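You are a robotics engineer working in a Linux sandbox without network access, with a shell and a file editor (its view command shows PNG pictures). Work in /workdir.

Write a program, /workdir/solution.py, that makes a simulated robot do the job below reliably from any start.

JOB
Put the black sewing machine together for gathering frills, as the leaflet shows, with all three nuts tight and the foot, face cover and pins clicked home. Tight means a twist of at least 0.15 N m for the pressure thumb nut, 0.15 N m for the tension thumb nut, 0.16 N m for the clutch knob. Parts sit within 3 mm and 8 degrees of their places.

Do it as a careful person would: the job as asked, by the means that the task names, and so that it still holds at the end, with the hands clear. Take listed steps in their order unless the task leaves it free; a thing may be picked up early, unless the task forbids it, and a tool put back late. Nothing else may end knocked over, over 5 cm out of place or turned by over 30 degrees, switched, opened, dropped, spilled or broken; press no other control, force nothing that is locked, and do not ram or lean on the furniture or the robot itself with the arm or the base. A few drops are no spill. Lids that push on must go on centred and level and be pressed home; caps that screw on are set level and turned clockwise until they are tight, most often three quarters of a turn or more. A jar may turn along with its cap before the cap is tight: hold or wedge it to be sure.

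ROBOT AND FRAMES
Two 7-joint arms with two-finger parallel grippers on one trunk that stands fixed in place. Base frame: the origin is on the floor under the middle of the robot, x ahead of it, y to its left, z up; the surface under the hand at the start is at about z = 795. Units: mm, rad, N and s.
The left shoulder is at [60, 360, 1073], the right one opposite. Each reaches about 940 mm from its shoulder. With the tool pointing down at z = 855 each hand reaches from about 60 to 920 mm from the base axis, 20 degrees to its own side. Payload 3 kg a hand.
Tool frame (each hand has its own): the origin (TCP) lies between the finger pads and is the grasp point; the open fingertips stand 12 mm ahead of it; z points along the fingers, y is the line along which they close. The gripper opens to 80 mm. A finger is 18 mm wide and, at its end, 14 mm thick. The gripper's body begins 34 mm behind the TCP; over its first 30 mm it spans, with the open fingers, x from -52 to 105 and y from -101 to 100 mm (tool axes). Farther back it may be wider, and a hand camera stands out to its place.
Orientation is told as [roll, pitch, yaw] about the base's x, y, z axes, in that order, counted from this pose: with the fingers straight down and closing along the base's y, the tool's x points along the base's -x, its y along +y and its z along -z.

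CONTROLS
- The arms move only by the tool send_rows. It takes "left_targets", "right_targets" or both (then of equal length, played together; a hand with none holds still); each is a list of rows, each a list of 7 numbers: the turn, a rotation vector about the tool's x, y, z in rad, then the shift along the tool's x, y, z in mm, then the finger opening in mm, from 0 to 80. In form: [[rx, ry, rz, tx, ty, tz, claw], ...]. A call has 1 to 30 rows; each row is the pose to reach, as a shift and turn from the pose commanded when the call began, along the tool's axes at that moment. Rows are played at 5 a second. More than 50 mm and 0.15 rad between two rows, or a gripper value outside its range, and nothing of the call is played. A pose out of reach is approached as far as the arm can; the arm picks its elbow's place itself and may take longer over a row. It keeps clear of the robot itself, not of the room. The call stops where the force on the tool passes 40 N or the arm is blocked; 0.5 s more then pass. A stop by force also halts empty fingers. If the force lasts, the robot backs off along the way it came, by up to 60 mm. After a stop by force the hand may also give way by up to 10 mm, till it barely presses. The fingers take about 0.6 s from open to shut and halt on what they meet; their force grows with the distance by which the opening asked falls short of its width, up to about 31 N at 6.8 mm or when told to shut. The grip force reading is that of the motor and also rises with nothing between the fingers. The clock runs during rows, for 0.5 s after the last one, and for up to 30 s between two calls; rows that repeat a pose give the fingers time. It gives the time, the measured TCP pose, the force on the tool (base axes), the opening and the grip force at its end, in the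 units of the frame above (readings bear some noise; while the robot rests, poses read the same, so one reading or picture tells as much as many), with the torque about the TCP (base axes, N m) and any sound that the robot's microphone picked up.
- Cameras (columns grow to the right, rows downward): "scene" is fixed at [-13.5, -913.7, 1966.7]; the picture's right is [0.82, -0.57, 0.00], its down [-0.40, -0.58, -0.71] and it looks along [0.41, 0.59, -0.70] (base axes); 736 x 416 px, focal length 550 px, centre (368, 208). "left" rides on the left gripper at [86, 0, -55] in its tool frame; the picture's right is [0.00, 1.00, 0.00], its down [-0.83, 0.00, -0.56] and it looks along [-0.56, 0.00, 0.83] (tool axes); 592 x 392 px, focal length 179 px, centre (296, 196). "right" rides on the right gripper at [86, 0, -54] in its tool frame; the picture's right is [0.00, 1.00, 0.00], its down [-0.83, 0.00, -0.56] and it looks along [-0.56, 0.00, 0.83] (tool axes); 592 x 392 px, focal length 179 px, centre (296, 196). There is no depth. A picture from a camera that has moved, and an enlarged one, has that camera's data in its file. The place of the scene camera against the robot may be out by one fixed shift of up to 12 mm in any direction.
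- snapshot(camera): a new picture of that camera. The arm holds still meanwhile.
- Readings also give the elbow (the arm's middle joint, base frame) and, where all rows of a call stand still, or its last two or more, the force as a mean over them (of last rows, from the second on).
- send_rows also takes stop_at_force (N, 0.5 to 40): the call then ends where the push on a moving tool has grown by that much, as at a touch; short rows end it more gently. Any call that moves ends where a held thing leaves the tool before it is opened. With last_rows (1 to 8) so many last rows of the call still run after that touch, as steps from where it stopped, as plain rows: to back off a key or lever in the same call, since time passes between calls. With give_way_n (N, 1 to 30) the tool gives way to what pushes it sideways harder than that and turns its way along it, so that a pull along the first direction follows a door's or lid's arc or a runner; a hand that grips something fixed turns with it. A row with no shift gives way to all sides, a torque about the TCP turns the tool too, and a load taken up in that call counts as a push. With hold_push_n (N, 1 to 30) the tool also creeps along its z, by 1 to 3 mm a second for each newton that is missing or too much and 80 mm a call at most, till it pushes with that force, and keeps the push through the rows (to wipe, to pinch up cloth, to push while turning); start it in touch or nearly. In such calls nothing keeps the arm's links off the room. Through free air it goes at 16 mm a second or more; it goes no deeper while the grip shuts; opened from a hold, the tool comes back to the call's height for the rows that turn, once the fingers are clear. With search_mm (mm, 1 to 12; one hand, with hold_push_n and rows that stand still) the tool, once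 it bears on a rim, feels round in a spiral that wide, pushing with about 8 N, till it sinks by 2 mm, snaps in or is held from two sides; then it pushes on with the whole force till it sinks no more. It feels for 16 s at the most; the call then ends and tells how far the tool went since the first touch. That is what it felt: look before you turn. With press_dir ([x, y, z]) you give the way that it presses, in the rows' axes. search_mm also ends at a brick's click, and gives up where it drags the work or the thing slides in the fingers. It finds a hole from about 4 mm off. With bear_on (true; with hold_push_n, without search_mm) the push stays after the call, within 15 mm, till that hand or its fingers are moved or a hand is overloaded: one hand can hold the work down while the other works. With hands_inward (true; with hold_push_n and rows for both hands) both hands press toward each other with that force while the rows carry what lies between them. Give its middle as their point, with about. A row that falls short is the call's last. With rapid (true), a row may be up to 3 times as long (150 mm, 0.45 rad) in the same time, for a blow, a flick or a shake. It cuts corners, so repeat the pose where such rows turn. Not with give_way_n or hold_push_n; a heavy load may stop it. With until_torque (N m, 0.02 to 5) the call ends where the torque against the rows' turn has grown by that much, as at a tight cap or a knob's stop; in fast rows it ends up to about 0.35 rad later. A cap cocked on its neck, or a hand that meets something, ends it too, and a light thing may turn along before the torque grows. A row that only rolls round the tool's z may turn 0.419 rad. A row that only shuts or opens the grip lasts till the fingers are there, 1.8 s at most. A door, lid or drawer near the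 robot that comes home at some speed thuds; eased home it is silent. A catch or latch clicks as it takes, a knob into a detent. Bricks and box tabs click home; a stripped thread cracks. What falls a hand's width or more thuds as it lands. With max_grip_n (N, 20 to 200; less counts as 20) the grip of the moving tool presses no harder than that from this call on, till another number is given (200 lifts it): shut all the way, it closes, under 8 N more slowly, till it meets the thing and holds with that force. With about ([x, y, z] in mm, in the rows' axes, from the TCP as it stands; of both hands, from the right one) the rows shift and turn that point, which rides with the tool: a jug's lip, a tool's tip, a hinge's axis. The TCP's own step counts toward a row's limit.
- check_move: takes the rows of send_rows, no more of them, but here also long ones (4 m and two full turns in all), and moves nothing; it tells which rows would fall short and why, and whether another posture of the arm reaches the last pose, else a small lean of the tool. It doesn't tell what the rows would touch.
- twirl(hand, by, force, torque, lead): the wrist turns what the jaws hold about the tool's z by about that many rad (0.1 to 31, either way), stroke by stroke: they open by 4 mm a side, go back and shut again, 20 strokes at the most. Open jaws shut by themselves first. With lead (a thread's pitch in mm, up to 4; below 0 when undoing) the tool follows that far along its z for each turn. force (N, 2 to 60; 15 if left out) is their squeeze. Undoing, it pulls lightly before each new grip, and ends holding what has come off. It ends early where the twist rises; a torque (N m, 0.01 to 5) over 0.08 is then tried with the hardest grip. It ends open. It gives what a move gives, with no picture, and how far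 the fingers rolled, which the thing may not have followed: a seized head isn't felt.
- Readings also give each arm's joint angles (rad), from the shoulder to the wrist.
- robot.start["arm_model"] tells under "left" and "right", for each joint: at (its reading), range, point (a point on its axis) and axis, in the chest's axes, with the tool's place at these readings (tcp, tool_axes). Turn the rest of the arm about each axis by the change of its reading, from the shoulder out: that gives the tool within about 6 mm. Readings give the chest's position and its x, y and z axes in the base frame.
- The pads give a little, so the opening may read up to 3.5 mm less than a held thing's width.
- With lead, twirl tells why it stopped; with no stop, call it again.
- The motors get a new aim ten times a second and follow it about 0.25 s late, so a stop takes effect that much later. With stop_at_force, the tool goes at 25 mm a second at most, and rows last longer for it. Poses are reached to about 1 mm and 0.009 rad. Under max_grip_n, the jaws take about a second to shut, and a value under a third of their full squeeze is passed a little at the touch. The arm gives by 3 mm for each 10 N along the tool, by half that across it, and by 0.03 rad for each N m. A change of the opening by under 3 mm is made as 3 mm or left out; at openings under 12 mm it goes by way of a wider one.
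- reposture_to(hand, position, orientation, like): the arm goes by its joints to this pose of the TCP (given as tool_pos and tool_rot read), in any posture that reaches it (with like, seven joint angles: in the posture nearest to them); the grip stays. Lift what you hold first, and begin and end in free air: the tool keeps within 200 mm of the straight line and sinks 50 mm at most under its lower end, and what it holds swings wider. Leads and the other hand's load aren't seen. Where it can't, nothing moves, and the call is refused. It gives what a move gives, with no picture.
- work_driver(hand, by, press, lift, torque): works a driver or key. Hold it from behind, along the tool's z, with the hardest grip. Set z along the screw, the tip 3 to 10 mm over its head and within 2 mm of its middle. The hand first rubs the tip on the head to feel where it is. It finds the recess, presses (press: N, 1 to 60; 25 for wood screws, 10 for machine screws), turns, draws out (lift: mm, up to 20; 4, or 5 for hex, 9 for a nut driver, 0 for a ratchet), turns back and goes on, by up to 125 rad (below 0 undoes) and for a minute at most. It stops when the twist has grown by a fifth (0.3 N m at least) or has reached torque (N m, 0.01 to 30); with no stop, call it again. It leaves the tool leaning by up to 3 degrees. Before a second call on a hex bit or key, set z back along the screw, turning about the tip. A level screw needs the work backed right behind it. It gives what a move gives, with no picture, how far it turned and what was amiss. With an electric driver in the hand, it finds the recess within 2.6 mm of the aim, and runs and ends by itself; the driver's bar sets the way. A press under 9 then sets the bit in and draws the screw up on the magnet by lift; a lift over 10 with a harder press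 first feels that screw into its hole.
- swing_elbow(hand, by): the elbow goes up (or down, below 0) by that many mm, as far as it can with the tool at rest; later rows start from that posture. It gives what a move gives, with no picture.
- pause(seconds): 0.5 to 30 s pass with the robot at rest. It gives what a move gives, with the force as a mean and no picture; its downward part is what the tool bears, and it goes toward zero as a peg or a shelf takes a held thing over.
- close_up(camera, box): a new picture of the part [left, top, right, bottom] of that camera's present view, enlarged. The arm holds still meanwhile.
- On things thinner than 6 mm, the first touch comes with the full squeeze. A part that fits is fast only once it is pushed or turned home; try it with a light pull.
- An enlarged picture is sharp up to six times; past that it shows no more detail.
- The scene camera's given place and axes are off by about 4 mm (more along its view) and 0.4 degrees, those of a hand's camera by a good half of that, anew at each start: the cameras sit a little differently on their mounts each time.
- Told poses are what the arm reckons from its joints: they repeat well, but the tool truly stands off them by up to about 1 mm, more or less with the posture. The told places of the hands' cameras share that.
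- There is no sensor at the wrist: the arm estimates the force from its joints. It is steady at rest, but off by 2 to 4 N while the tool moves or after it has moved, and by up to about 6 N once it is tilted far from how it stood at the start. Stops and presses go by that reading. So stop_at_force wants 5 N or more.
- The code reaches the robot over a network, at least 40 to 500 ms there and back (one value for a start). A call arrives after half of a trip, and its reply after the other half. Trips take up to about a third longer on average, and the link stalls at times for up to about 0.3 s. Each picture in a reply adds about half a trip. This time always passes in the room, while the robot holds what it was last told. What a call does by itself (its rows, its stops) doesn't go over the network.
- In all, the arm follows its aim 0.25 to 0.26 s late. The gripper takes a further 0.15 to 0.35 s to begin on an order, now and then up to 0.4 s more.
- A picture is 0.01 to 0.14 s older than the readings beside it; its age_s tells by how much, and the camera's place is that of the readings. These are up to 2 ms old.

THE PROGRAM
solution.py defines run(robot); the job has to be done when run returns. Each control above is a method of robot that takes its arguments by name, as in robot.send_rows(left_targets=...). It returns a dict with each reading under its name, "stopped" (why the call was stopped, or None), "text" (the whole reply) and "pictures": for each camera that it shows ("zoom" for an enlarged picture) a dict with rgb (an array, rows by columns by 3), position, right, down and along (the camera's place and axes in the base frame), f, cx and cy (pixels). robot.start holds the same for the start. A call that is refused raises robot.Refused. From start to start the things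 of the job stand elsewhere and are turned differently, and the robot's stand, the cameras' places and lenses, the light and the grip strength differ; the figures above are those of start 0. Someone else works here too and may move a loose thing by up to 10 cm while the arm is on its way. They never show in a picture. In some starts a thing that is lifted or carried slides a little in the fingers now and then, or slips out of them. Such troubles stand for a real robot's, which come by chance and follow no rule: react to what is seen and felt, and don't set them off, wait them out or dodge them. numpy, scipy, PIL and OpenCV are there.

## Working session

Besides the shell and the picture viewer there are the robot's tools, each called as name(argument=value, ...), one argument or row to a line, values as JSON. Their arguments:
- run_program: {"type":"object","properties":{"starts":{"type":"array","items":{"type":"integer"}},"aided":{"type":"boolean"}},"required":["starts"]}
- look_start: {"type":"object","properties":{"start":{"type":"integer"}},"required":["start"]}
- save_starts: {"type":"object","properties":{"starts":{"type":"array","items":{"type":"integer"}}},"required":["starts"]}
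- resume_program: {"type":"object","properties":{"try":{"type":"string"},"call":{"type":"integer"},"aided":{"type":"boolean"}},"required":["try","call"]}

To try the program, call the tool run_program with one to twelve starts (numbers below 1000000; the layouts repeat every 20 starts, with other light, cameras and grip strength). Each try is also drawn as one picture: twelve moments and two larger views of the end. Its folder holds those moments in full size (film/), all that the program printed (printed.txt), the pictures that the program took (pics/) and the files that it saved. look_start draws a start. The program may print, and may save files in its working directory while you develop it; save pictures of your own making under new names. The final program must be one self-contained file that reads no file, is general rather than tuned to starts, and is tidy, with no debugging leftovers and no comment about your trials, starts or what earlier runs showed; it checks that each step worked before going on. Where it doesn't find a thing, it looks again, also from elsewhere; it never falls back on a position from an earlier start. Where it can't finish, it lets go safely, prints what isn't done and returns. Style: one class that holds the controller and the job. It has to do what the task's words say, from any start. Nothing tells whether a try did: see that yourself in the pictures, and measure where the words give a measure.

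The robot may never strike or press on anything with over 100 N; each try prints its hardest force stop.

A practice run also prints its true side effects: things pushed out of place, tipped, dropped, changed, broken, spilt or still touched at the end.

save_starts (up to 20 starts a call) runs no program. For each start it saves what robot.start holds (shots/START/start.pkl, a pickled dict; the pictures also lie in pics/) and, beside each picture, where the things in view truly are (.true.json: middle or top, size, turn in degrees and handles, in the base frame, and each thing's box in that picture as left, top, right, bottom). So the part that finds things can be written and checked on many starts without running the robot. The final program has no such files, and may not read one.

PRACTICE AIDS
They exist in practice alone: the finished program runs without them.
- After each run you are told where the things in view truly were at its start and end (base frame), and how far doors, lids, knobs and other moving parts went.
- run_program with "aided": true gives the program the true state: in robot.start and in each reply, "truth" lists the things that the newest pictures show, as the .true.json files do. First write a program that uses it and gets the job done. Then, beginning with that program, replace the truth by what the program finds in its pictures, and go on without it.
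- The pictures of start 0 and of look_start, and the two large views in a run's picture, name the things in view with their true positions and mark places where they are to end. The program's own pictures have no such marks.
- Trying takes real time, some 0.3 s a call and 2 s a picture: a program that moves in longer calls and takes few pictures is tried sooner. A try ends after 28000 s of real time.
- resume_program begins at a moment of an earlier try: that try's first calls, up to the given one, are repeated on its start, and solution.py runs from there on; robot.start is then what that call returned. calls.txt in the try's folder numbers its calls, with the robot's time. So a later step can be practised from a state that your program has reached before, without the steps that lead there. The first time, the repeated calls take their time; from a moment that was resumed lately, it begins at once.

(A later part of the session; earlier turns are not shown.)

```bash
cd /workdir; cat src/d_eyes.py src/e_parts.py
```

```text
    # ---------------------------------------------------------------- seeing

    def shoot(self, hand, point, span):
        """An enlarged picture that is so many mm high round the point."""
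        whole = self.robot.start["pictures"][hand]
        middle = np.array([whole["cx"], whole["cy"]])
        local = apply(inv(self.eye(hand)), point)
        half = middle * np.clip(whole["f"] * span / 2 / local[2] / middle[1], 1 / 6, 1)
        centre = np.clip(middle + whole["f"] * local[:2] / local[2], half, 2 * middle - half)
        zoom = self.robot.close_up(camera=hand, box=[*map(float, centre - half), *map(float, centre + half)])
        zoom = zoom["pictures"]["zoom"]
        view = dict(hand=hand, rgb=np.asarray(zoom["rgb"], np.float32), told=camera_pose(zoom), f=zoom["f"],
                    screws=self.screws(hand), centre=np.array([zoom["cx"], zoom["cy"]]) - 0.5)
        return self.corrected(view)

    def corrected(self, view):
        hand = view["hand"]
        return dict(view, pose=twist(self.bias[hand] @ view["screws"]) @ view["told"] @ self.mount[hand])

    def eye(self, hand):
        return self.tool(hand) @ self.lens[hand] @ self.mount[hand]

    def face(self, hand, point, offsets, rolls=range(0, 360, 45)):
        """Brings the camera to the first of these offsets from the point that it can take, looking at it."""
        for offset in offsets:
            along = -unit(offset)
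            right = unit(np.cross(along, X + Z))
            camera = shift(*np.add(point, offset))
            camera[:3, :3] = np.c_[right, np.cross(along, right), along]
            ways = [[camera @ turn(Z, roll) @ turn(X, -15) @ inv(self.lens[hand])] for roll in rolls]
            cost, _, q = self.choose(hand, ways, need=20)
            if cost < 8 and self.travel(hand, q):
                return True
        return False

    @staticmethod
    def gilding(points, middles):
        """1 where these points of the bed lie on one of the diamonds, else 0."""
        x, y = np.moveaxis(np.abs(points[..., None, :2] - middles[:, :2]), -1, 0)
        return ((np.abs(x + y - 5.1) < 1.7) | (np.hypot(x, y - 8.1) < 1.6)).any(-1).astype(np.float32)

    def match_bed(self, views):
        """The machine's pose that best fits the black bed's front edge and its diamonds, and the score."""
        origin = shift(-80, 0, 0)
        points = plane(origin, (40, 210), 2)
        off_bed = (points[..., 0] < -89) | (np.abs(points[..., 1]) > 180)
        pattern = cv2.GaussianBlur(0.6 * off_bed + 1.5 * self.gilding(points, DIAMONDS), (0, 0), 0.8)
        best = 0, None
        for yaw in range(-10, 11):
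            frame = shift(460, 150, BED_HEIGHT) @ turn(Z, yaw)
            points = plane(frame, (260, 620), 2)
            seen = np.fmax.reduce([yellowness(sample(view, points)) for view in views])
            seen = np.nan_to_num(seen, nan=np.nanmean(seen) / 2)
            match = cv2.matchTemplate(seen, pattern.astype(np.float32), cv2.TM_CCOEFF_NORMED)
            if match.max() > best[0]:
                corner = np.unravel_index(match.argmax(), match.shape)
                frame[:3, 3] = points[tuple(np.add(corner, np.array(pattern.shape) // 2))]
                best = match.max(), frame @ inv(origin)
        return best

    def find_diamonds(self, view):
        """The diamonds that the view shows, as their places on the bed and their pixels."""
        middle = shift(0, 48, 0)
        rows = cv2.GaussianBlur(self.gilding(plane(middle, (80, 140), 1), DIAMONDS), (0, 0), 1)
        seen = np.nan_to_num(np.clip(yellowness(sample(view, plane(self.machine @ middle, (104, 164), 1))), 0, 80))
        match = cv2.matchTemplate(seen - cv2.blur(seen, (15, 15)), rows, cv2.TM_CCORR)
        match *= 1 - (plane(np.eye(4), (24, 24), 1) ** 2).sum(-1) / 1000
        bed = self.machine @ shift(*np.subtract(np.unravel_index(match.argmax(), match.shape), 24))
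        mark = cv2.GaussianBlur(self.gilding(plane(np.eye(4), (8, 8), 1 / 3), np.zeros((1, 3))), (0, 0), 1.5)
        found = []
        for diamond in DIAMONDS:
            seen = yellowness(sample(view, plane(bed @ shift(*diamond), (14, 14), 1 / 3)))
            if not seen.std() > 4:
                continue
            match = cv2.matchTemplate(seen, mark, cv2.TM_CCOEFF_NORMED)
            i, j = np.unravel_index(match.argmax(), match.shape)
            if match[i, j] > 0.78 and 0 < min(i, j) and max(i, j) < len(match) - 1:
                peak = [k + (a - c) / (2 * (a - 2 * b + c)) for k, (a, b, c) in
                        ((i, match[i - 1:i + 2, j]), (j, match[i, j - 1:j + 2]))]
                offset = np.r_[(np.array(peak) - len(match) // 2) / 3, 0]
                found.append([*diamond, *project(view, apply(bed, diamond + offset))])
        return np.array(found)

    def adjust(self, sightings):
        """Fits the machine's pose, the cameras' seats and the joints' zeros to the diamonds seen.

        Gives how far each sighting then misses.
        """
        guess = self.machine
        spread = np.tile(np.repeat([0.004, 2.0, 0.0012], (3, 3, 7)), 2)

        def misses(x):
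            self.machine = guess @ twist([0, 0, *x[:4]])
            for hand, own in zip(HANDS, x[4:].reshape(2, 13)):
                self.mount[hand], self.bias[hand] = twist(own[:6]), own[6:]
            out = []
            for view, found in sightings:
                view, points = self.corrected(view), apply(self.machine, found[:, :3])
                out.append((project(view, points) - found[:, 3:]) * apply(inv(view["pose"]), points)[:, 2:] / view["f"])
            return out

        def weighted(x):
            return np.concatenate([x[4:] / spread, [(guess[2, 3] + x[3] - BED_HEIGHT) / 2]]
                                  + [miss.ravel() / 0.06 / np.sqrt(len(miss)) for miss in misses(x)])

        fit = least_squares(weighted, np.zeros(30), loss="soft_l1", x_scale="jac")
        return np.array([np.median(np.linalg.norm(miss, axis=1)) for miss in misses(fit.x)])

    def find_machine(self):
        """Finds the machine roughly, from high above."""
        self.fixed["unknown"] = [box((200, 1500), (-1500, 1500), (0, 1045))]
        views = []
        for x, y in ((480, -30), (480, 330), (400, 150), (600, 450), (600, 150), (600, -150)):
            hand = HANDS[y < 200]
            if self.face(hand, (x, y, BED_HEIGHT), [(-40, 0, 520), (-120, 0, 480)]):
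                views.append(self.shoot(hand, (x, y, BED_HEIGHT), 560))
            if len(views) > 1:
                score, self.machine = self.match_bed(views)
                if score > 0.5:
                    break
        else:
            raise RuntimeError("the machine was not found")
        del self.fixed["unknown"]
        self.fixed["leaflet"] = [box((70, 460), (-690, -70), (TABLE, 210), self.machine)]
        self.set_furniture()

    def set_furniture(self):
        self.fixed["machine"] = [box(*spans, self.machine) for spans in MACHINE]
        self.fixed["room"] = [box(*spans, self.machine) for spans in ROOM]

    def calibrate(self):
        """Looks at the bed's diamonds from many sides with each hand, and fits machine and hands to them."""
        sightings = []
        for hand, side in (("left", 1), ("right", -1)):
            looks = [((-30, 0, 250), (0, 180)), ((-70, 30 * side, 250), (90, -90)), ((-130, 0, 270), (180, 135, 225)),
                     ((-170, 0, 150), range(0, 360, 45)), ((-70, 170 * side, 160), range(0, 360, 45)),
                     ((70, 150, 280) if side > 0 else (60, -40, 370), (0, 90, 180, 270))]
            for offset, rolls in looks:
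                point = apply(self.machine, (-71 + 50 * (offset[0] > 0), 48, 0))
                if self.face(hand, point, [offset, np.multiply(offset, 1.3)], rolls):
                    first = all(view["hand"] != hand for view, _ in sightings)
                    view = self.shoot(hand, point, 280 if first else 190)
                    found = self.find_diamonds(view)
                    if len(found) > 4:
                        sightings.append((view, found))
                        misses = self.adjust(sightings)
                        if misses.max() > 1.5:
                            sightings.pop(misses.argmax())
        if len(sightings) < 3:
            raise RuntimeError("the machine's bed is not seen well enough")
        self.adjust(sightings)
        self.doubt = {hand: max(0, 4 - sum(view["hand"] == hand for view, _ in sightings)) for hand in HANDS}
        self.set_furniture()

    def find_leaflet(self):
        """Finds the leaflet, which stands in the arms' way, by its white margin."""
        point = apply(self.machine, (200, -420, 40))
        if self.face("right", point, [(-260, 0, 430), (-330, 0, 400), (-330, 120, 400)]):
            score, pose = self.match_leaflet([self.shoot("right", point, 700)])
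            if score > 0.3:
                self.fixed["leaflet"] = [box((0, 40), (-216, 216), (0, 308), pose @ LEAFLET_SLOPE),
                                         box((130, 300), (-216, 216), (0, 200), pose)]

    def match_leaflet(self, views):
        edges = outline([(305, -213), (0, -213), (0, 213), (305, 213), (305, -213)], 0, 30)
        inside, outside = (apply(LEAFLET_SLOPE @ turn(Y, -90), edges[:, :3] + k * edges[:, 3:]) for k in (4, -8))
        papers = [self.tint(cv2.blur(view["rgb"], (3, 3)), "steel") * np.minimum(1, view["rgb"][..., 1] / 120)
                  for view in views]
        pose = self.machine @ shift(190, -390, TABLE)
        for step in (6, 1.5):
            places = plane(pose, (25 * step, 30 * step), step).reshape(-1, 1, 3)
            tries = []
            for yaw in np.arange(-20, 21) * step / 3:
                spin = pose[:3, :3] @ turn(Z, yaw)[:3, :3]
                score = sum(np.nan_to_num(sample(view, places + inside @ spin.T, paper)
                                          - sample(view, places + outside @ spin.T, paper)).mean(1)
                            for view, paper in zip(views, papers))
                tries.append((score.max(), score.argmax(), yaw))
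            score, place, yaw = max(tries)
            pose = pose @ turn(Z, yaw)
            pose[:3, 3] = places[place, 0]
        return score, pose

    @staticmethod
    def blotch(view, pose):
        """How many mm a pixel of the view covers at the pose."""
        return np.linalg.norm(pose[:3, 3] - view["pose"][:3, 3]) / view["f"]

    def scan(self, view, kind, frame, half):
        """The places within so far of the frame's origin where the view looks most like a part of this kind."""
        model = KINDS[kind]
        level, reach = model["edges"][0][0, 2], np.hypot(*model["size"][:2])
        edges = np.vstack([e for e in model["edges"] if abs(e[0, 2] - level) < 2])
        step = max(0.5, 0.9 * self.blotch(view, frame), reach / 60)
        points = plane(frame @ shift(z=level), np.add(half, reach + step), step)
        seen = sample(view, points)
        gx, gy = (np.nan_to_num(cv2.Sobel(vivid(seen), cv2.CV_32F, *d)) for d in ((0, 1), (1, 0)))
        field = ((gx + 1j * gy) ** 2).sum(2) / ((gx ** 2 + gy ** 2).sum(2) + 25)
        tint = np.nan_to_num(self.tint(seen, model["colour"])).astype(np.float32)
        border = round(reach / step) + 1
        rows, columns = np.array(tint.shape) - 2 * border

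        def moved(image, point):
            i, j = np.round(point[:2] / step).astype(int) + border
            return image[i:i + rows, j:j + columns]

        period = model.get("period", 0)
        angles = np.arange(0, period or 1, min(10, 150 * step / reach) if period else 1)
        best, best_yaw = np.zeros((rows, columns), np.float32), np.zeros((rows, columns))
        for yaw in angles:
            spin = turn(Z, yaw)
            across = apply(spin, edges[:, 3:]) @ (1, -1j, 0)
            score = sum(moved(field, p) * np.complex64(n * n) for p, n in zip(apply(spin, edges[:, :3]), across)).real
            face = apply(spin, model["face"][::2, :3])
            score *= (0.3 + 0.7 * sum(moved(tint, p) for p in face) / len(face)) / len(edges)
            best_yaw[score > best] = yaw
            best = np.maximum(best, score)
        peaks = np.argwhere((best == ndimage.maximum_filter(best, int(20 / step))) & (best > 0.15))
        peaks = sorted(map(tuple, peaks), key=lambda peak: -best[peak])
        return [(best[peak], frame @ shift(*(np.array(peak) - (rows // 2, columns // 2)) * step) @ turn(Z, best_yaw[peak]))
                for peak in peaks[:6 + 10 * ('of' in model)]]

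    @staticmethod
    def tint(rgb, colour):
        """From 0 to 1, how well these pixels fit the colour."""
        red, green, blue = np.moveaxis(rgb + 8, -1, 0)
        grey = np.clip((blue / red - 0.62) / 0.16, 0, 1)
        if colour == "brass":
            yellow = np.clip((green - blue) / red / 0.15 - 1.6, 0, 1) * np.clip((green / red - 0.62) / 0.1, 0, 1)
            return np.maximum(yellow, np.clip((green - 230) / 20, 0, 1))
        if colour == "red":
            return np.clip((0.68 - green / red) / 0.08, 0, 1) * np.clip((blue / green - 0.75) / 0.1, 0, 1)
        return grey * np.clip((200 - green) / 40, 0, 1) if colour == "black" else grey

    def contrasts(self, view, kind, poses):
        """The change of colour across and along each of the part's edge points, for each of the poses."""
        model, poses = KINDS[kind], np.reshape(poses, (-1, 4, 4))
        edges, reach, out = np.vstack(model["edges"]), max(0.3, self.blotch(view, poses[0])), []
        if "axis" in model:
            axes = poses @ shift(z=model["axis"])
            _, y, z, _ = (inv(axes) @ view["pose"][:, 3]).T
            poses = axes @ [turn(X, -angle) for angle in np.degrees(np.arctan2(y, z))] @ shift(z=-model["axis"])
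        for way in (edges[:, 3:], np.cross(Z, edges[:, 3:])):
            a, b = (vivid(sample(view, (edges[:, :3] + side * way) @ poses[:, :3, :3].mT + poses[:, None, :3, 3]))
                    for side in (-reach, reach))
            out.append(np.nan_to_num(((a - b) ** 2).sum(2)))
        return out

    def likeness(self, view, kind, poses):
        """For each of the poses, how well the part's edges fit the view, up to 1."""
        across, along = self.contrasts(view, kind, poses)
        return ((across - along) / (across + along + 1.2)).mean(1)

    def settle(self, view, kind, pose):
        """The pose nearby at which the part fits the view best, and how well, from 0 to 1."""
        model = KINDS[kind]
        swing = 1 / max(model["size"][:2])
        freedoms = [np.r_[0, 0, 0, X], np.r_[0, 0, 0, Y]] + [np.r_[swing * Z, 0, 0, 0]] * ("period" in model)
        steps = np.stack(np.meshgrid(*[(0, -1, 1, -2, 2)] * len(freedoms)), -1).reshape(-1, len(freedoms)) @ freedoms
        for size in np.array([1, 1, 0.5, 0.25, 0.1]) * max(0.4, self.blotch(view, pose)):
            poses = pose @ np.array([twist(step * size) for step in steps])
            across, along = self.contrasts(view, kind, poses)
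            pose = poses[(across ** 0.25 - 0.5 * along ** 0.25).sum(1).argmax()]
        tint = np.nan_to_num(self.tint(sample(view, apply(pose, model["face"][None, :, :3])), model["colour"]))
        return self.likeness(view, kind, pose)[0] * (0.3 + 0.7 * tint.mean()), pose

    def ground(self, kind, point):
        """The frame at about the point in which a part of this kind would stand: on the bed, tray or table."""
        x, y, z = apply(inv(self.machine), point)
        if z > -20:
            return self.machine @ shift(x, y, 0)
        on_stand = "tray" in KINDS[kind]
        on_tray = on_stand if self.tray is None else (np.abs(apply(inv(self.tray), point)[:2]) < (95, 57)).all()
        return self.machine @ shift(x, y, TABLE + on_tray * (TRAY_HEIGHT if on_stand else TRAY_FLOOR))

    def in_sight(self, view, pose):
        """Whether the place is on the table, with nothing fixed between it and the camera."""
        x, y, _ = apply(inv(self.machine), pose[:3, 3])
        ray = np.linspace(pose[:3, 3] + 8 * Z, view["pose"][:3, 3], 60)
        return TABLE_FRONT < x and y > -690 and self.box_gap(ray[None], 0, self.obstacles([*self.parts, "tray"]))[0] > 0

    def identify(self, view, point, kinds):
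        """The part, of one of these kinds, that the view shows at the point."""
        found = [dict(score=0)]
        for kind in kinds:
            for _, pose in self.scan(view, kind, self.ground(kind, point), (14, 14))[:1]:
                score, pose = self.settle(view, kind, pose)
                found.append(dict(kind=kind, pose=pose, score=score))
        return max(found, key=lambda part: part["score"] * (1.5 if part.get("kind") == "wheel" else 1))

    def known(self, point):
        """The name of the part that is known to stand at the point."""
        return next((name for name, part in self.parts.items()
                     if self.box_gap(np.r_[point[:2], part["pose"][2, 3] + 1][None, None], 0, [self.part_box(part)]) < 3), None)

    def note(self, part):
        """Enters a sighting, unless it has proved false twice or there are better ones of its place or kind."""
        kind, place = part["kind"], part["pose"][:3, 3]
        rival = self.known(place)
        if rival and self.parts[rival]["score"] > part["score"] - 0.3 * (self.parts[rival]["kind"] == "wheel"):
            return
        if sum(false["kind"] == kind and np.linalg.norm(false["pose"][:3, 3] - place) < 10 for false in self.refuted) > 1:
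            return
        self.parts.pop(rival, None)
        names = [name for name in NAMES if NAMES[name] == KINDS[kind].get("of", kind) and name not in self.done]
        name = min(names, key=lambda name: self.parts[name]["score"] if name in self.parts else 0, default=None)
        if name and (name not in self.parts or self.parts[name]["score"] < part["score"] and "of" not in KINDS[kind]):
            self.parts[name] = part

    def look_over(self, hand, point, height=430, lost=None):
        """Looks down on the table round the point, and closely at all that may be a part.

        A lost part is also looked for on the bed, and lying on its side.
        """
        toward = unit(np.r_[self.arms[hand]["point"][0, :2] - point[:2], 0])
        if not self.face(hand, point, [height * Z + toward * d for d in (0, 50, 100, 150)]):
            return
        view, zooms, seen = self.shoot(hand, point, height), [], []
        kinds = LOOSE + (toppled(lost) if lost else [])
        fields = [(kind, self.ground(kind, point), (0.7 * height,) * 2) for kind in kinds]
        fields += [(kind, self.machine, (85, 176)) for kind in kinds if lost and KINDS[kind].get("of", kind) == NAMES[lost]]
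        hints = [(score + (kind == "wheel" and score > 0.4), pose) for kind, frame, half in fields
                 for score, pose in self.scan(view, kind, frame, half) if score > 0.3 and self.in_sight(view, pose)]
        for _, pose in sorted(hints, key=lambda hint: -hint[0]):
            place, name = pose[:3, 3], self.known(pose[:3, 3])
            if name and self.parts[name]["score"] > 0.6 or any(np.linalg.norm(place - p) < 18 for p in seen):
                continue
            seen.append(place)
            zoom = next((z for z in zooms if (np.abs(project(z, place) - z["rgb"].shape[1::-1] * np.array(0.5)) < 90).all()), None)
            zooms.append(zoom or self.shoot(hand, place, 170))
            own = [kind for kind, frame, _ in fields if frame is self.machine]
            part = self.identify(zooms[-1], place, own if place[2] > self.machine[2, 3] - 20 else kinds)
            if part["score"] > 0.42 and self.in_sight(view, part["pose"]):
                self.note(part)

    def survey(self):
        for k, (hand, x, y) in enumerate(SURVEY + SECOND_SURVEY):
            if k < len(SURVEY) or any(name not in self.parts for name in NAMES if NAMES[name] != "pin"):
                self.look_over(hand, apply(self.machine, (x, y, TABLE)))
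        self.place_tray()

    def place_tray(self):
        """Places the tray, and the pins that stand in it, by the felts and the washer."""
        if not all(name in self.parts for name in ("felt 1", "felt 2")):
            return
        a, b = (self.parts[name]["pose"][:3, 3] for name in ("felt 1", "felt 2"))
        if abs(np.linalg.norm(a - b) - 55) > 4:
            return
        ahead = self.parts["washer"]["pose"][:3, 3] - a if self.tray is None and "washer" in self.parts else None
        ahead = -Y if ahead is None and self.tray is None else self.tray[:3, 0] if ahead is None else ahead
        x, y, _ = (a - b) * np.sign((a - b) @ ahead)
        self.tray = shift(*(a + b) / 2) @ turn(Z, np.degrees(np.arctan2(y, x))) @ shift(37.5, -30, 0)
        self.fixed["tray"] = [box((-95, 95), (-57, 57), (-TRAY_HEIGHT, -6), self.tray)]
        self.fixed["cups"] = [box((x - 8, x + 8), (22, 38), (-6, 20), self.tray) for x in (35, 71)]
        for name, x in (("pin 1", 35), ("pin 2", 71)):
            if name not in self.taken:
                self.parts[name] = placed("pin", self.tray @ shift(x, 30, -7))
```

```bash
cd /workdir; cat src/f_plan.py
```

```text
    # ---------------------------------------------------------------- choosing how to carry a part

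    @staticmethod
    def width(name, hold):
        """How wide the part is between the fingers, across it or from end to end."""
        return KINDS[NAMES[name]]["size"][2] if abs(hold[2, 1]) > 0.7 else STEPS[name]["width"]

    def open_width(self, name, hold):
        return self.width(name, hold) + 14

    def seat(self, name):
        return self.machine @ STEPS[name]["seat"]

    def plan_pick(self, hand, name, hold, spot=None):
        """How the hand gets this hold on the part, where it is or at the spot: cost, way and posture."""
        part = spot or self.parts[name]
        pose, grip = part["pose"], upright(part) @ hold
        if grip[2, 2] > -0.45:
            return np.inf, None, None
        turns = range(0, 360, KINDS[part["kind"]].get("period", 30 if grip[2, 2] < -0.99 else 15))
        from_front = part["kind"] == "foot" and grip[2, 2] > -0.54
        back = pose @ shift(-45, 0, 45) @ inv(pose) if from_front else shift(z=HOVER)
        ways = [[back @ pose @ turn(Z, angle) @ grip, pose @ turn(Z, angle) @ grip] for angle in turns]
        on_bed = pose[2, 3] > self.machine[2, 3] - 5
        with self.supposing(**{name: part}):
            return self.choose(hand, ways, self.open_width(name, hold), [name, "room", "tray"] + ["machine"] * bool(on_bed))

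    def plan_fit(self, hand, name, hold):
        """How the hand takes the part to its seat with this hold: cost, way and posture."""
        step, seat, ways = STEPS[name], self.seat(name), []
        for roll in step.get("rolls", ALL_ROUND):
            home = seat @ shift(z=step.get("ends", 0)) @ turn(Z, roll) @ hold
            if name == "foot":
                ways.append([seat @ shift(*offset) @ hold for offset in ((-70, 0, 22), (-45, 0, 0), (-5, 0, 0))])
            else:
                stroke = [home @ turn(Z, angle) for angle in (85, 170)] * step.get("screw", False)
                ways.append([shift(*seat[:3, 2] * (step["meets"] + 22 - step.get("ends", 0))) @ home, home, *stroke])
        with self.supposing(**{name: None}):
            return self.choose(hand, ways, step["width"] + 6, ["machine", *self.done], need=0)

    def takers(self, name, holds=None):
        """The hands and holds that can take the part to its seat, each with its cost, the best first."""
        takers = [(self.plan_fit(hand, name, hold)[0] + self.doubt[hand], hand, hold)
                  for hand in HANDS for hold in holds or STEPS[name]["grasps"]]
        return ranked(takers)[:4]

    def givers(self, name):
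        """The hands and holds that can take the standing part away from where it is, the best first."""
        tip, givers = KINDS[NAMES[name]]["tip"], []
        for leans in ((0,), (15, -15), (30, -30), (45, -45), (-55,)):
            holds = [grasp(tip + 9 * np.sin(np.radians(abs(lean))) * (tip < 9), lean) for lean in leans]
            if name == "cover":
                holds = [turn(Z, angle) @ hold for hold in holds for angle in range(0, 180, 30)]
            if name in ("plate", "foot") and leans[0]:
                holds += [shift(z=tip) @ turn(X, side) @ shift(z=-tip) @ hold for hold in holds for side in (-10, 10)]
            givers += [(self.plan_pick(hand, name, hold)[0] + self.doubt[hand] + abs(leans[0]) / 30, hand, hold)
                       for hand in HANDS for hold in holds]
            if min(givers, key=cheapest)[0] < 7 and (leans[0] or name != "foot"):
                break
        if min(givers, key=cheapest)[0] > 12:
            givers += [(self.plan_pick(hand, name, hold)[0] + 3, hand, hold)
                       for hand in HANDS for hold in self.awkward_holds(hand, name)]
        return ranked(givers)

    def awkward_holds(self, hand, name):
        """Breeds holds that lean every way, each with a posture, till hand and arm have the most room."""
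        model, pose, half = KINDS[NAMES[name]], self.parts[name]["pose"], STEPS[name]["width"] / 2
        height, lowest = model["size"][2], model["tip"] if name in ("plate", "cover", "wheel") else 0.5
        low, high = self.arms[hand]["limits"]
        bounds = np.array([(0, -70, -21, 0), (360, 45, 21, 6)])
        genes = np.c_[self.random.uniform(*bounds, (1500, 4)), self.seeds(1500) + (0, 1, 0, -1, 0, 0, 0)]
        for spread in 0.85 ** np.arange(20):
            yaw, lean, side, rise = np.clip(genes[:, :4], *bounds).T
            yaw = np.round(yaw / 180) * 180 if name in ("plate", "foot") else yaw
            across, along = np.sin(np.radians(np.abs((side, lean))))
            tip = np.maximum((half + 13) * across + 7 * along + lowest, height - 18) + rise
            holds = np.array([shift(z=z) for z in tip])
            holds[:, :3, :3] = Rotation.from_euler("ZXY", np.c_[yaw, side, -lean], degrees=True).as_matrix()
            holds = holds @ grasp(0)
            tools = pose @ holds
            q, good = self.solve(hand, tools, genes[:, 4:], 12)
            merit = np.min([3 * self.box_gap(*self.hand_balls(hand, tools, fingers=False), self.obstacles()),
                            3 * self.box_gap(*self.hand_balls(hand, tools, 2 * half + 14), self.obstacles([name, "room", "tray"])),
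                            self.gap(hand, q, with_hand=False), 2 * self.slack(hand, tools) + 2,
                            200 * np.minimum(q - low, high - q).min(1) - 12, 10 * (height - tip - half * across) - 18,
                            np.where(good, 25 - abs(side) / 3, -50)], axis=0)
            best = np.argsort(-merit)[:40]
            genes = np.c_[yaw, lean, side, rise, q][best]
            noise = self.random.normal(0, (15, 8, 4, 1, *[0.3] * 7), (280, 11))
            genes = np.r_[genes, np.tile(genes, (7, 1)) + spread * noise]
        best = best[merit[best] > 0][::10]
        self.found[hand] += list(q[best])
        return holds[best]

    def free_spots(self, name, kind):
        """Where the part, standing or lying as this kind, has room, the middle between the arms first."""
        places = plane(self.machine @ shift(0, -60, TABLE), (225, 500), 25).reshape(-1, 3)
        radius = np.hypot(*KINDS[kind]["size"][:2])
        keep_free = [box(*spans, self.machine) for spans in WORKING_ROOM]
        room = self.box_gap(places[:, None] + 5 * Z, radius, self.obstacles([name, "room"]) + keep_free)
        cost = np.linalg.norm(places[:, :2] - (430, 0), axis=1) + 6 * np.maximum(0, 70 - room)
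        cost[(room < 25) | (apply(inv(self.machine), places)[:, 0] < radius - 230)] = np.inf
        for place in self.shunned:
            cost[np.linalg.norm(places - place, axis=1) < radius + 50] = np.inf
        spots = []
        for k in np.argsort(cost)[:np.isfinite(cost).sum()]:
            if len(spots) < 10 and all(np.linalg.norm(places[k] - spot) > 60 for spot in spots):
                spots.append(places[k])
        poses = [shift(*spot) @ turn(Z, yaw) for spot in spots for yaw in range(0, KINDS[kind].get("period", 1), 45)]
        return [placed(kind, pose) for pose in [self.machine @ spot for spot in BED_SPOTS] * (kind == "foot") + poses]

    def parking_spot(self, hand):
        """A free spot at which the hand can put down what it holds, standing if that can be."""
        name, hold = self.held[hand]
        for kind in [NAMES[name]] + toppled(name):
            best = np.inf, None
            for spot in self.free_spots(name, kind):
                best = min(best, (self.plan_pick(hand, name, hold, spot)[0], spot), key=cheapest)
                if best[0] < 4:
                    break
            if best[1]:
                return best[1]
        raise RuntimeError("there is no room to put it down")

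    def plan_relay(self, name, kind, takers, givers, limit=np.inf):
        """The hand, hold and spot by which the part gets to where one of the takers can have it as this kind."""
        best = limit, None
        for spot in self.free_spots(name, kind) if takers and givers else []:
            onward = min(fit + self.plan_pick(hand, name, hold, spot)[0] for fit, hand, hold in takers)
            for cost, hand, hold in givers[:8]:
                if cost + onward < best[0]:
                    there = self.plan_pick(hand, name, hold, spot)[0] / 2
                    best = min(best, (cost + there + onward, (hand, hold, spot)), key=cheapest)
            if best[1] and best[0] < givers[0][0] + takers[0][0] + 8:
                break
        return best[1]

    def plan_direct(self, name, takers):
        """The cost of the best way straight to the seat, and its hand and hold."""
        return min(((fit + self.plan_pick(hand, name, hold)[0], (hand, hold, None)) for fit, hand, hold in takers),
                   key=cheapest, default=(np.inf, None))

    def plan_standing(self, name):
        """The hand and hold that take the part on, and the spot where it is to be taken anew, if it must be."""
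        takers = self.takers(name)
        cost, direct = self.plan_direct(name, takers)
        awkward = takers and cost > takers[0][0] + 7
        return awkward and self.plan_relay(name, NAMES[name], takers, self.givers(name), cost) or cost < np.inf and direct

    def plan_toppled(self, name):
        """The same for a part that lies. A pin goes straight to its socket; the others are stood up first."""
        part = self.parts[name]
        kind, tip, back = part["kind"], KINDS[part["kind"]]["tip"], inv(upright(part))
        holds = [back @ turn(Z, yaw) @ grasp(max(tip, 0.5 + 9 * np.sin(np.radians(abs(lean)))), lean)
                 for yaw in (0, 90, 180, 270) for lean in ((0,) if kind == "lying pin" else (30, 18, 0, -20, -42, -52))]
        givers = ranked((self.plan_pick(hand, name, hold)[0] + self.doubt[hand], hand, hold) for hand in HANDS for hold in holds)
        if kind == "lying pin":
            takers = self.takers(name, [shift(z=16) @ hold for hold in holds[::2]])
            cost, plan = self.plan_direct(name, takers)
            plan = cost < 16 and plan
        else:
            takers = self.takers(name) + [(6, hand, grasp(KINDS[NAMES[name]]["tip"])) for hand in HANDS]
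            plan = self.plan_relay(name, NAMES[name], takers, [giver for giver in givers if giver[2][2, 2] < -0.55], 30)
            takers = [(0, hand, hold) for hand in HANDS for hold in holds if hold[2, 2] < -0.7]
        return plan or self.plan_relay(name, kind, takers, givers)

    def troublesome(self, name):
        """Whether the part stands in the hands' way to the foot's seat, or will be hard to get at later."""
        if name == "foot":
            return False
        hold, seat = STEPS["foot"]["grasps"][0], self.seat("foot")
        balls = self.hand_balls("left", [seat @ shift(x, 0, 0) @ hold for x in (-45, -25, -5)], 20, load=False)
        if self.box_gap(*balls, [self.part_box(self.parts[name])]).min() < 8:
            return True
        earlier = list(STEPS)[:list(STEPS).index(name)]
        with self.supposing(**{step: placed(NAMES[step], self.seat(step)) for step in earlier}):
            later = self.givers(name)
        return not later or later[0][0] > 7 and self.givers(name)[0][0] < later[0][0] - 2
```

```bash
cd /workdir; cat src/g_hands.py src/h_job.py
```

```text
    # ---------------------------------------------------------------- taking and putting down

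    def sight(self, hand, name, reach):
        """The part as the hand's camera sees it within so far of its place in the map, and the view."""
        kind, pose = self.parts[name]["kind"], self.parts[name]["pose"]
        x, y, z = KINDS[kind]["size"]
        view = self.shoot(hand, apply(pose, (0, 0, 0.7 * z)), 2 * (max(x, y) + reach) + 10 + z / 2)
        guesses = [pose] + [found for _, found in self.scan(view, kind, pose, (reach, reach))[:2]]
        found = [self.settle(view, kind, guess)[1] for guess in guesses]
        scores = self.likeness(view, kind, found)
        if scores.max() < 0.3:
            self.lose(name)
            raise RuntimeError("it is not where it was")
        turns = [found[scores.argmax()] @ turn(Z, angle) for angle in range(0, 360, KINDS[kind].get("period", 360))]
        pose = max(turns, key=lambda way: way[:3, 0] @ pose[:3, 0])
        return dict(self.parts[name], pose=pose, score=scores.max(), eye=view["pose"][:3, 3]), view

    def locate(self, hand, name):
        """Puts the part right in the map by a look from as straight above as the hand can get."""
        here, eye = self.tool(hand), self.eye(hand)
        aside = (self.parts[name]["pose"] - eye)[:3, 3] * (1, 1, 0)
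        looks = [shift(*aside * share) @ shift(z=rise) @ here for share in (1, 0.8, 0.6, 0.4, 0.2) for rise in (0, 40)]
        look = next((look for look in looks if self.in_picture(look @ self.lens[hand], name) and self.may_go(hand, look)), None)
        if look is not None:
            self.exits[hand].append(here)
            self.move(hand, look)
        self.parts[name] = self.sight(hand, name, 8 if self.parts[name]["kind"] == "pin" else 25)[0]
        if look is not None:
            self.move(hand, self.exits[hand].pop())

    def in_picture(self, eye, name):
        """Whether a hand's camera at this pose has the whole of the part in its picture."""
        part = self.parts[name]
        x, y, z = apply(inv(eye), part["pose"][:3, 3])
        margin = min(30, max(KINDS[part["kind"]]["size"][:2])) + 8
        return abs(x) + margin < 1.5 * z and abs(y) + margin < z

    def lose(self, name):
        self.refuted.append(self.parts.pop(name))
        self.last_seen[name] = self.refuted[-1]["pose"]

    @staticmethod
    def shade(view, pose):
        """How light a reel's thread is beside its upper flange."""
        toward = unit((view["pose"] - pose)[:3, 3] * (1, 1, 0))
        sides = np.array([apply(turn(Z, angle), toward) for angle in range(-40, 41, 10)])
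        thread, flange = (np.nanmedian(sample(view, pose[:3, 3] + radius * sides + np.reshape(heights, (-1, 1, 1)) * Z))
                          for radius, heights in ((14.5, (15, 20, 25, 30)), (12, (42,))))
        return thread / flange

    def bring(self, hand, planner, *arguments):
        """Takes the hand to the start of a way that the planner finds for it, and gives that way."""
        for _ in range(3):
            _, way, q = planner(hand, *arguments)
            if way is not None and self.travel(hand, q):
                self.exits[hand] = [way[0]]
                return way
            if way is not None:
                self.bar(hand, q)
        raise RuntimeError(f"the {hand} arm has no free way there")

    def pick(self, hand, name, hold):
        """Takes the part with this hold and lifts it."""
        self.withdraw(hand)
        self.grip(hand, self.open_width(name, hold))
        over, goal = self.bring(hand, self.plan_pick, name, hold)
        back, planned = (over - goal)[:3, 3], self.parts[name]["pose"]
        from_above = abs(back @ Z) > 0.9 * np.linalg.norm(back)
        if from_above:
            self.locate(hand, name)
        goal = self.parts[name]["pose"] @ inv(planned) @ goal
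        if np.linalg.norm((goal - over)[:3, 3] + back) > 6:
            raise RuntimeError("it has been moved")
        self.move(hand, shift(*0.45 * back) @ goal)
        if from_above and self.parts[name]["kind"] != "pin":
            self.look_again(hand, name, hold)
        self.reach(hand, shift(*3 * unit(back)) @ goal, 4, stop_at_force=10)
        tips = apply(goal, 12 * Z)
        low = tips[2] - 9 * abs(goal[2, 0]) < self.ground("case", tips)[2, 3] + 1.5
        if not self.slide(hand, -(3 + 2 * low) * unit(back), 0.7, stop_at_force=6) or low:
            self.slide(hand, 0.9 * unit(back))
        if abs(self.grip(hand, 0) - self.width(name, hold)) > 4:
            self.grip(hand, self.open_width(name, hold))
            self.lose(name)
            raise RuntimeError("the fingers did not get it")
        part, slip = self.parts[name], untwist(inv(goal) @ self.tool(hand)) * (0, 1, 0, 1, 0, 1)
        self.take(hand, name, hold @ twist(slip))
        if not self.slide(hand, 10 * Z, 4, stop_at_force=22):
            self.release(hand, part, Z)
            self.lose(name)
            raise RuntimeError("it does not come up")
        self.move(hand, self.exits[hand].pop(), 15)

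    def look_again(self, hand, name, hold):
        """Checks by a second look, from aslant, that the part is still there and as high as was thought."""
        first, (second, view) = self.parts[name], self.sight(hand, name, 12)
        apart = (second["pose"] - first["pose"])[:3, 3]
        if np.linalg.norm(apart) > 3.5:
            steep, slant = (ray / ray[2] for ray in (part["eye"] - part["pose"][:3, 3] for part in (first, second)))
            rise = apart @ (steep - slant) / ((steep - slant) @ (steep - slant))
            rise = np.clip(rise, self.machine[2, 3] + TABLE - first["pose"][2, 3], 15)
            agree = np.linalg.norm(apart - rise * (steep - slant)) < 3.5
            if not agree or abs(rise) > 1.5:
                self.parts[name] = dict(first, pose=shift(*rise * steep) @ first["pose"]) if agree else second
                self.refuted += [second] * (not agree)
                raise RuntimeError("it is not quite where it seemed to be")
        if name == "reel 1" and "felt 2" in self.done and first["kind"] == "reel" and hold[2, 2] < -0.99:
            first["shade"] = self.shade(view, second["pose"])
            if first["shade"] > self.parts.get("reel 2", {}).get("shade", 0.34):
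                self.swap_reels()
                raise RuntimeError("this is the lighter reel")

    def swap_reels(self):
        reels = {name: self.parts.pop(name) for name in ("reel 1", "reel 2") if name in self.parts}
        self.parts.update({"reel 2" if name == "reel 1" else "reel 1": part for name, part in reels.items()})

    def take(self, hand, name, hold):
        """Enters in the map that the hand has the part, in this hold."""
        self.parts.pop(name)
        self.taken.add(name)
        self.held[hand], self.pinch[hand] = (name, hold), self.now[hand + "_opening"]
        edges = KINDS[NAMES[name]]["edges"][0][::3, :3]
        points = apply(inv(hold), np.vstack([edges, edges * (1, 1, 0)]))
        self.load[hand] = np.c_[points, np.full(len(points), 10 if name == "wheel" else 4)]

    def carried(self, hand):
        """The pose of the part that the hand holds."""
        return self.tool(hand) @ inv(self.held[hand][1])

    def let_go(self, hand, part):
        """Enters in the map where the hand's part now is, or with None that it is lost."""
        self.last_seen[self.held[hand][0]] = self.carried(hand)
        name, _ = self.held.pop(hand)
        self.load[hand] = np.zeros((0, 4))
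        if part:
            self.parts[name] = part

    def release(self, hand, part, out):
        """Opens the fingers round the part, enters it in the map and draws the hand out this way."""
        name, hold = self.held[hand]
        self.let_go(hand, part)
        self.grip(hand, self.width(name, hold) + (5 if name in ("case", "bobbin") else 9))
        self.slide(hand, 12 * out, 4)
        self.withdraw(hand)

    def put_down(self, hand, spot):
        name, hold = self.held[hand]
        _, goal = self.bring(hand, self.plan_pick, name, hold, spot)
        self.reach(hand, shift(z=35) @ goal, 15)
        if not self.slide(hand, -23 * Z, 3, stop_at_force=8):
            self.shunned.append(spot["pose"][:3, 3])
            raise RuntimeError("something stands where it was to be put")
        self.slide(hand, -16 * Z, 1, stop_at_force=6)
        there = self.carried(hand) @ inv(upright(spot))
        pose = shift(*there[:2, 3], spot["pose"][2, 3]) @ turn(Z, np.degrees(roll_pitch_yaw(there)[2]))
        self.release(hand, dict(spot, pose=pose), Z)
        self.locate(hand, name)

    # ---------------------------------------------------------------- fitting

    def way_out(self, name):
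        return -self.seat(name)[:3, 0] if name == "foot" else self.seat(name)[:3, 2]

    def depth(self, hand):
        """How far the held part still is from its seat, along its way in."""
        name = self.held[hand][0]
        return (self.carried(hand) - self.seat(name))[:3, 3] @ self.way_out(name)

    def fit(self, hand):
        """Takes the held part to its seat, makes it fast there and lets go."""
        name, hold = self.held[hand]
        step, out = STEPS[name], self.way_out(name)
        way = self.bring(hand, self.plan_fit, name, hold)
        if name == "foot":
            self.exits[hand].append(way.pop(1))
            self.move(hand, self.exits[hand][-1])
        self.heard = ""
        self.insert(hand, shift(*out * (step["meets"] + 5 - step.get("ends", 0))) @ way[1])
        if step.get("screw"):
            self.screw(hand)
        if step.get("click") and name != "foot":
            self.click(hand, -out)
        if name == "foot":
            self.release(hand, None, out)
            self.push_foot_home(hand, way)
        else:
            self.done.append(name)
            self.release(hand, placed(NAMES[name], self.seat(name)), out)
        self.on_seat(hand, name)

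    def insert(self, hand, before):
        """Feels the held part into its hole or onto its stud, from this pose of the tool and from beside it."""
        name = self.held[hand][0]
        step, out = STEPS[name], self.way_out(name)
        ends = step.get("ends", 0)
        aim = ends - (0 if step.get("drop") or name == "foot" else 3)
        across = self.seat(name)[:3, 1]
        for aside in (0 * across, -across, across, np.cross(out, across), np.cross(across, out)):
            self.reach(hand, shift(*1.6 * aside) @ before, 15)
            for search in (0, 3, 5)[:2 if aside.any() else 3]:
                if search:
                    self.press(hand, -out, 10, search_mm=search)
                if self.depth(hand) > aim + 0.5 and "snap" not in self.heard:
                    self.slide(hand, -out * (self.depth(hand) - aim), 1.5, stop_at_force=9)
                if self.depth(hand) < ends + step.get("play", 2.5) or "snap" in self.heard:
                    return
            self.slide(hand, out * (step["meets"] + 5 - self.depth(hand)), 4)
        raise RuntimeError("it does not go in")

    def click(self, hand, way):
        """Presses until the catch is heard, at last a little deeper than the arm's sense of force asks."""
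        for force, deeper in ((26, 0), (30, 0), (30, 1.5), (30, 2.5)):
            self.press(hand, way, force, 12)
            if deeper and "snap" not in self.heard:
                self.slide(hand, deeper * way, 0.5)
            if "snap" in self.heard:
                return
        raise RuntimeError("it did not click home")

    def screw(self, hand):
        """Turns the held nut until it is tight, and tries that with a firm grip."""
        for _ in range(9):
            if "rose" in str(self.call("twirl", hand, by=12.5, force=15, torque=0.25, lead=1.0)["stopped"]):
                self.grip(hand, 0)
                if self.play(hand, [(0, 0, 0.012 * k, 0, 0, 0) for k in range(1, 26)], until_torque=0.2):
                    continue
                if self.depth(hand) < 4.5:
                    return
                self.call("twirl", hand, by=-25, force=30, lead=-1.0)
                break
        self.grip(hand, 0)
        raise RuntimeError("it does not get tight")

    def push_foot_home(self, hand, way):
        """Pushes the foot, which sits loosely on its peg, with the shut fingers until it clicks."""
        ahead = -self.way_out("foot")
        self.grip(hand, 0)
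        self.exits[hand] = [way[0], shift(*-40 * ahead) @ way[1]]
        self.move(hand, self.exits[hand][-1])
        self.reach(hand, shift(*-17 * ahead - Z) @ way[1], 15)
        self.slide(hand, 15 * ahead, 1.5, stop_at_force=10)
        self.click(hand, ahead)
        self.parts["foot"] = placed("foot", self.seat("foot"))
        self.done.append("foot")
        self.withdraw(hand)

    def on_seat(self, hand, name):
        self.shoot(hand, apply(self.seat(name), (0, 0, 5)), 2 * max(KINDS[NAMES[name]]["size"]) + 30)

    # ---------------------------------------------------------------- the job

    def search(self, name):
        """Looks for a part that is not in the map: round where it was last, everywhere, then from other places."""
        places = [apply(self.machine, (x, y, TABLE)) for _, x, y in SURVEY + SECOND_SURVEY]
        if name in self.last_seen:
            last = np.r_[self.last_seen[name][:2, 3], places[0][2]]
            places = [last] + sorted(places, key=lambda place: np.linalg.norm(place - last))
        for height, spread in ((430, 0), (340, 60)):
            for place in places + self.random.normal(0, (spread, spread, 0), (len(places), 3)):
                self.look_over(HANDS[bool(place[1] < 40)], place, height, name)
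                self.place_tray()
                if name in self.parts:
                    return
        raise LookupError(f"the {name} was not found")

    def advance(self, name):
        """Does the next thing that the part needs."""
        if self.held:
            holder = next(iter(self.held))
            self.put_down(holder, self.parking_spot(holder))
        elif name not in self.parts:
            self.search(name)
        else:
            plan = self.plan_toppled(name) if self.parts[name]["kind"] in toppled(name) else self.plan_standing(name)
            if not plan:
                self.lose(name)
                raise RuntimeError("no arm can take it to its seat")
            hand, hold, spot = plan
            self.pick(hand, name, hold)
            if spot:
                self.put_down(hand, spot)
            else:
                self.fit(hand)

    def make_room(self, name):
        """Moves a part that would be in the way, or hard to get at, to a better place."""
        with self.supposing(**dict.fromkeys(self.parts)):
            takers = self.takers(name)
        relay = self.plan_relay(name, NAMES[name], takers, self.givers(name))
        if relay:
            self.pick(relay[0], name, relay[1])
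            self.put_down(relay[0], relay[2])

    def attempt(self, action, *arguments):
        """Tells whether the action went through."""
        try:
            action(*arguments)
        except (RuntimeError, ValueError, self.robot.Refused) as trouble:
            print(*arguments, "-", trouble)
            return False
        return True

    def assemble(self):
        for action in (self.find_machine, self.calibrate, self.find_leaflet, self.survey):
            if not any(self.attempt(action) for _ in range(3)):
                raise LookupError("the machine and its parts could not be surveyed")
        for name in STEPS:
            if name in self.parts and not self.held and self.troublesome(name):
                self.attempt(self.make_room, name)
        for name in STEPS:
            for _ in range(20):
                if name not in self.done:
                    self.attempt(self.advance, name)
            if name not in self.done:
                raise LookupError(f"the {name} could not be fitted")

    def clear_hand(self, hand):
        """Puts down what the hand holds, or lets go of it where it is stuck, and takes the arm away."""
        if hand in self.held and not any(self.attempt(self.advance, self.held[hand][0]) for _ in range(3) if hand in self.held):
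            if hand in self.held:
                self.release(hand, None, -self.tool(hand)[:3, 2])
        self.withdraw(hand)
        self.park(hand)

    def work(self):
        try:
            self.assemble()
        except LookupError as failure:
            print("Giving up:", failure)
        for hand in sorted(HANDS, key=lambda hand: hand not in self.held):
            any(self.attempt(self.clear_hand, hand) for _ in range(3))
        left = [name for name in STEPS if name not in self.done]
        print("Not done: " + ", ".join(left) if left else "The machine is put together.")


def run(robot):
    SewingMachineJob(robot).work()
```

```bash
cd /workdir; cat devjob.py harness.py ed.py tr.sh iss.sh
```

```text
"""Practice wrapper: logs views and state."""
from job import *
from harness import *
import sys
class Dev(SewingMachineJob):
    def shoot(s,hand,point,span):
        v=super().shoot(hand,point,span)
        f=sys._getframe(1); tags=[]
        while f and len(tags)<3: tags.append(f.f_code.co_name); f=f.f_back
        pickle.dump(dict({k:x for k,x in v.items() if k!='rgb'},n=s.robot.n,tags=tags,point=np.array(point),span=span,tool=s.tool(hand),machine=s.machine,doing=getattr(s,'doing',None),truth=s.robot.truth,held=dict(getattr(s,'held',{}))),open('views.log','ab'))
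        return v
    def say(s,*a): print(f"#{s.robot.n} {s.now['time']:.0f}s",*a,file=open('trace.txt','a'))
    def M(s,p): return apply(inv(s.machine),p[:3,3]).round(1).tolist()
    def advance(s,name):
        s.doing=name; return super().advance(name)
    def make_room(s,name):
        s.doing=name; s.say('make_room',name); return super().make_room(name)
    def survey(s):
        super().survey(); pickle.dump(state(s),open('map.pkl','wb'))
        s.say('survey',s.machine[:3,3].round(1),'missing',[n for n in NAMES if n not in s.parts],'low',{n:round(float(p['score']),2) for n,p in s.parts.items() if p['score']<0.55})
    def pick(s,hand,name,hold):
        s.notes=[]; at=s.M(s.parts[name]['pose'])
        try: return super().pick(hand,name,hold)
        finally: s.say('pick',name,hand[0],f'lean{np.degrees(np.arccos(-hold[2,2])):.0f}',at,*s.notes,'o',s.now[hand+'_opening'])
    def sight(s,hand,name,reach):
        a=s.parts[name]['pose']; s.notes=getattr(s,'notes',[]); b,v=super().sight(hand,name,reach); e=(v['pose']-a)[:3,3]
        s.notes.append(f"[{b['score']:.2f} {np.linalg.norm(a[:3,3]-b['pose'][:3,3]):.1f} {np.degrees(np.arccos(unit(e)[2])):.0f}d]"+(f"sh{s.shade(v,b['pose']):.2f}" if name[:4]=='reel' and reach<10 else '')); return b,v
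    def put_down(s,hand,spot):
        name=s.held[hand][0]; s.notes=[]; super().put_down(hand,spot); s.say('   put',name,s.M(s.parts[name]['pose']),*s.notes)
    def call(s,control,hand,**k):
        q0=s.joints(hand); m0=np.array(s.now[hand+'_moment']); r=super().call(control,hand,**k)
        if 'until_torque' in k: s.notes.append('U(%s roll %.2f M %.2f>%.2f)'%('stop' if r['stopped'] else 'free',s.joints(hand)[6]-q0[6],m0@s.tool(hand)[:3,2],r[hand+'_moment']@s.tool(hand)[:3,2])+r.get('heard','')); return r
        if getattr(s,'fitting',None) and ('stop_at_force' in k or 'hold_push_n' in k or control=='twirl'):
            n,hold=s.fitting; P=inv(s.seat(n))@s.tool(hand)@inv(hold); F=s.seat(n)[:3,:3].T@r[hand+'_ft_force']
            s.notes.append(('S%d'%k['search_mm'] if 'search_mm' in k else 'P' if 'hold_push_n' in k else 'T%.1f'%r['fingers rolled'] if control=='twirl' else 'stop' if r['stopped'] else 'free')+'(%.1f %.1f %.1f|%.0f %.0f %.0f)'%(*P[:3,3],*F)+r.get('heard',''))
        elif r.get('heard') or r['stopped'] and 'changed by' not in r['stopped']: s.say('      >>',control,hand,r['stopped'] and r['stopped'].split('): ')[-1][:50],r.get('heard',''),s.M(s.tool(hand)))
        return r
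    def fit(s,hand):
        s.notes=[]; s.fitting=s.held[hand]
        try: return super().fit(hand)
        finally: s.say('   fit',s.fitting[0],hand[0],*s.notes); s.fitting=None
def views(run):
    import glob,cv2
    d=glob.glob(f'/workdir/runs/{run}')[0]; f=open(d+'/views.log','rb'); out=[]; fs=sorted(glob.glob(d+'/pics/*zoom.png'),key=lambda f:int(f.split('/')[-1].split('_')[0]))
    while True:
        try: v=pickle.load(f)
        except EOFError: return out
        v['fn']=fs[len(out)] if len(out)<len(fs) else None; out.append(v)
def rgb(v):
    if 'rgb' not in v: v['rgb']=cv2.imread(v['fn'])[:,:,::-1].astype(np.float32)
    return v
def state(J): return {k:getattr(J,k) for k in('machine','mount','bias','fixed','parts')}
"""Practice harness: logs calls, keeps checkpoints."""
import pickle, json, os, time, numpy as np
np.set_printoptions(precision=2,suppress=True,linewidth=190)
class Proxy:
    def __init__(s,robot,n=0,verbose=True):
        s._r=robot; s.n=n; s.start=robot.start; s.Refused=robot.Refused; s.job=None; s.verbose=verbose; s.truth=None
    def __getattr__(s,name):
        f=getattr(s._r,name)
        def g(**kw):
            try: r=f(**kw)
            except s.Refused as e:
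                print('   REFUSED',name,str(e)[:30],kw.get('hand'),np.round(kw.get('like',0),2),np.round(s.job.joints(kw.get('hand','left')),2),file=open('trace.txt','a')); raise
            s.n+=1; s.truth=r.get('truth')
            if 'left_tool_pos' in r: pickle.dump((s.n,name,kw,{k:v for k,v in r.items() if k not in('pictures','truth','arm_model')}),open('log.pkl','ab'))
            if s.verbose and 'left_tool_pos' in r and name not in('snapshot','close_up') and (s.verbose>1 or r['stopped'] or 'heard' in r or 'out of reach' in r['text'] or name!='reposture_to' and (len(kw)>1 or 'mean force' in r['text'])):
                hs=[kw['hand']] if 'hand' in kw else [h for h in('left','right') if h+'_targets' in kw]
                for h in hs:
                    p=np.array(r[h+'_tool_pos'])
                    if s.job is not None and s.job.machine is not None: p=np.linalg.inv(s.job.machine)[:3]@np.r_[p,1]
                    o={k:(np.round(v,2).tolist() if k!='hand' else v) for k,v in kw.items() if k not in('left_targets','right_targets','hand','position','orientation','like')}
                    dq=f" dq={np.abs(np.array(kw['like'])-r[h+'_joint angles']).max():.2f}" if 'like' in kw else ''
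                    print(f"  #{s.n} {r['time']} {name[:6]} {h[0]} p={p.round(1).tolist()} F={r[h+'_ft_force']} M={np.linalg.norm(r[h+'_moment']):.2f} o={r[h+'_opening']}/{r[h+'_gripper_force']}{dq}",'STOP' if r['stopped'] else '',*o.values(), ('q='+str(np.round(r[h+'_joint angles'],2).tolist())) if s.verbose>1 else '')
                for l in r['text'].split('\n'):
                    if l and 'changed by as much' not in l and not l.startswith(('time','left_','right_','chest','left joints','right joints','stops so far','hardest press')): print('      >>',l.replace('the commanded pose now lies on the row\'s line, as far along as the tool got','').replace('the force on the tool changed by as much as was asked','force'))
            return r
        return g
def checkpoint(J,tag):
    d={k:v for k,v in J.__dict__.items() if k not in('robot',)}
    d['now']={k:v for k,v in d['now'].items() if k!='pictures'}
    pickle.dump((J.robot.n,d),open(f'state_{tag}.pkl','wb')); print(f'== CHECKPOINT {tag} call {J.robot.n}')
def begin(cls,robot,verbose=True):
    if robot.start.get('time',1)<0.01:
        P=Proxy(robot,0,verbose); J=cls(P); J.resumed=None
    else:
        import glob
        best=None
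        for f in sorted(glob.glob('/workdir/runs/*/state_*.pkl'))[::-1]:
            try: n_,d_=pickle.load(open(f,'rb'))
            except Exception: continue
            dt=robot.start['time']-d_['now']['time']
            dq=max(np.abs(np.array(robot.start[h+'_joint angles'])-d_['now'][h+'_joint angles']).max() for h in('left','right'))
            e=dq*100+abs(dt)
            if best is None or e<best[0]-1e-9: best=(e,f,n_,d_)
            if e<0.1: break
        _,fn,n,d=best; print('resumed',fn,best[0])
        J=cls.__new__(cls); J.__dict__.update(d); P=J.robot=Proxy(robot,n,verbose); J.resumed=fn.split('state_')[1][:-4]
        if 'left_tool_pos' in robot.start: J.now=robot.start
    P.job=J
    return J
def sub(f,a,b,n=1):
    s=open('/workdir/src/'+f).read(); assert s.count(a)>=1,(f,a); assert n==0 or s.count(a)==n,(f,a,s.count(a)); open('/workdir/src/'+f,'w').write(s.replace(a,b))
def between(f,a,b,new):
    s=open('/workdir/src/'+f).read(); i=s.index(a); j=s.index(b,i) if b else len(s); open('/workdir/src/'+f,'w').write(s[:i]+new+s[j:])
m,d,e,f,g,h='c_motion.py','d_eyes.py','e_parts.py','f_plan.py','g_hands.py','h_job.py'
sed -e 's/ \+/ /g' -e 's/send_rows //' -e 's/^#[0-9]* [0-9]*s //' -e 's/, -60.3\]/]/' -e 's/ lean0//' "$@"
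for f in "$@"; do echo "== $f"; sh tr.sh runs/$f/trace.txt | grep -E "${PAT:-!!|>>|GAVE|REFUSED|make_room|survey|S5\(|Error}" | sed -E 's/\(([-0-9.]+) ([-0-9.]+) ([-0-9.]+)\|[^)]*\)/(\3)/g' | awk '{ if (length($0)>300) print substr($0,1,200) " ... " substr($0,length($0)-90); else print }' | uniq -c | sed 's/^ *1 //'; done
```

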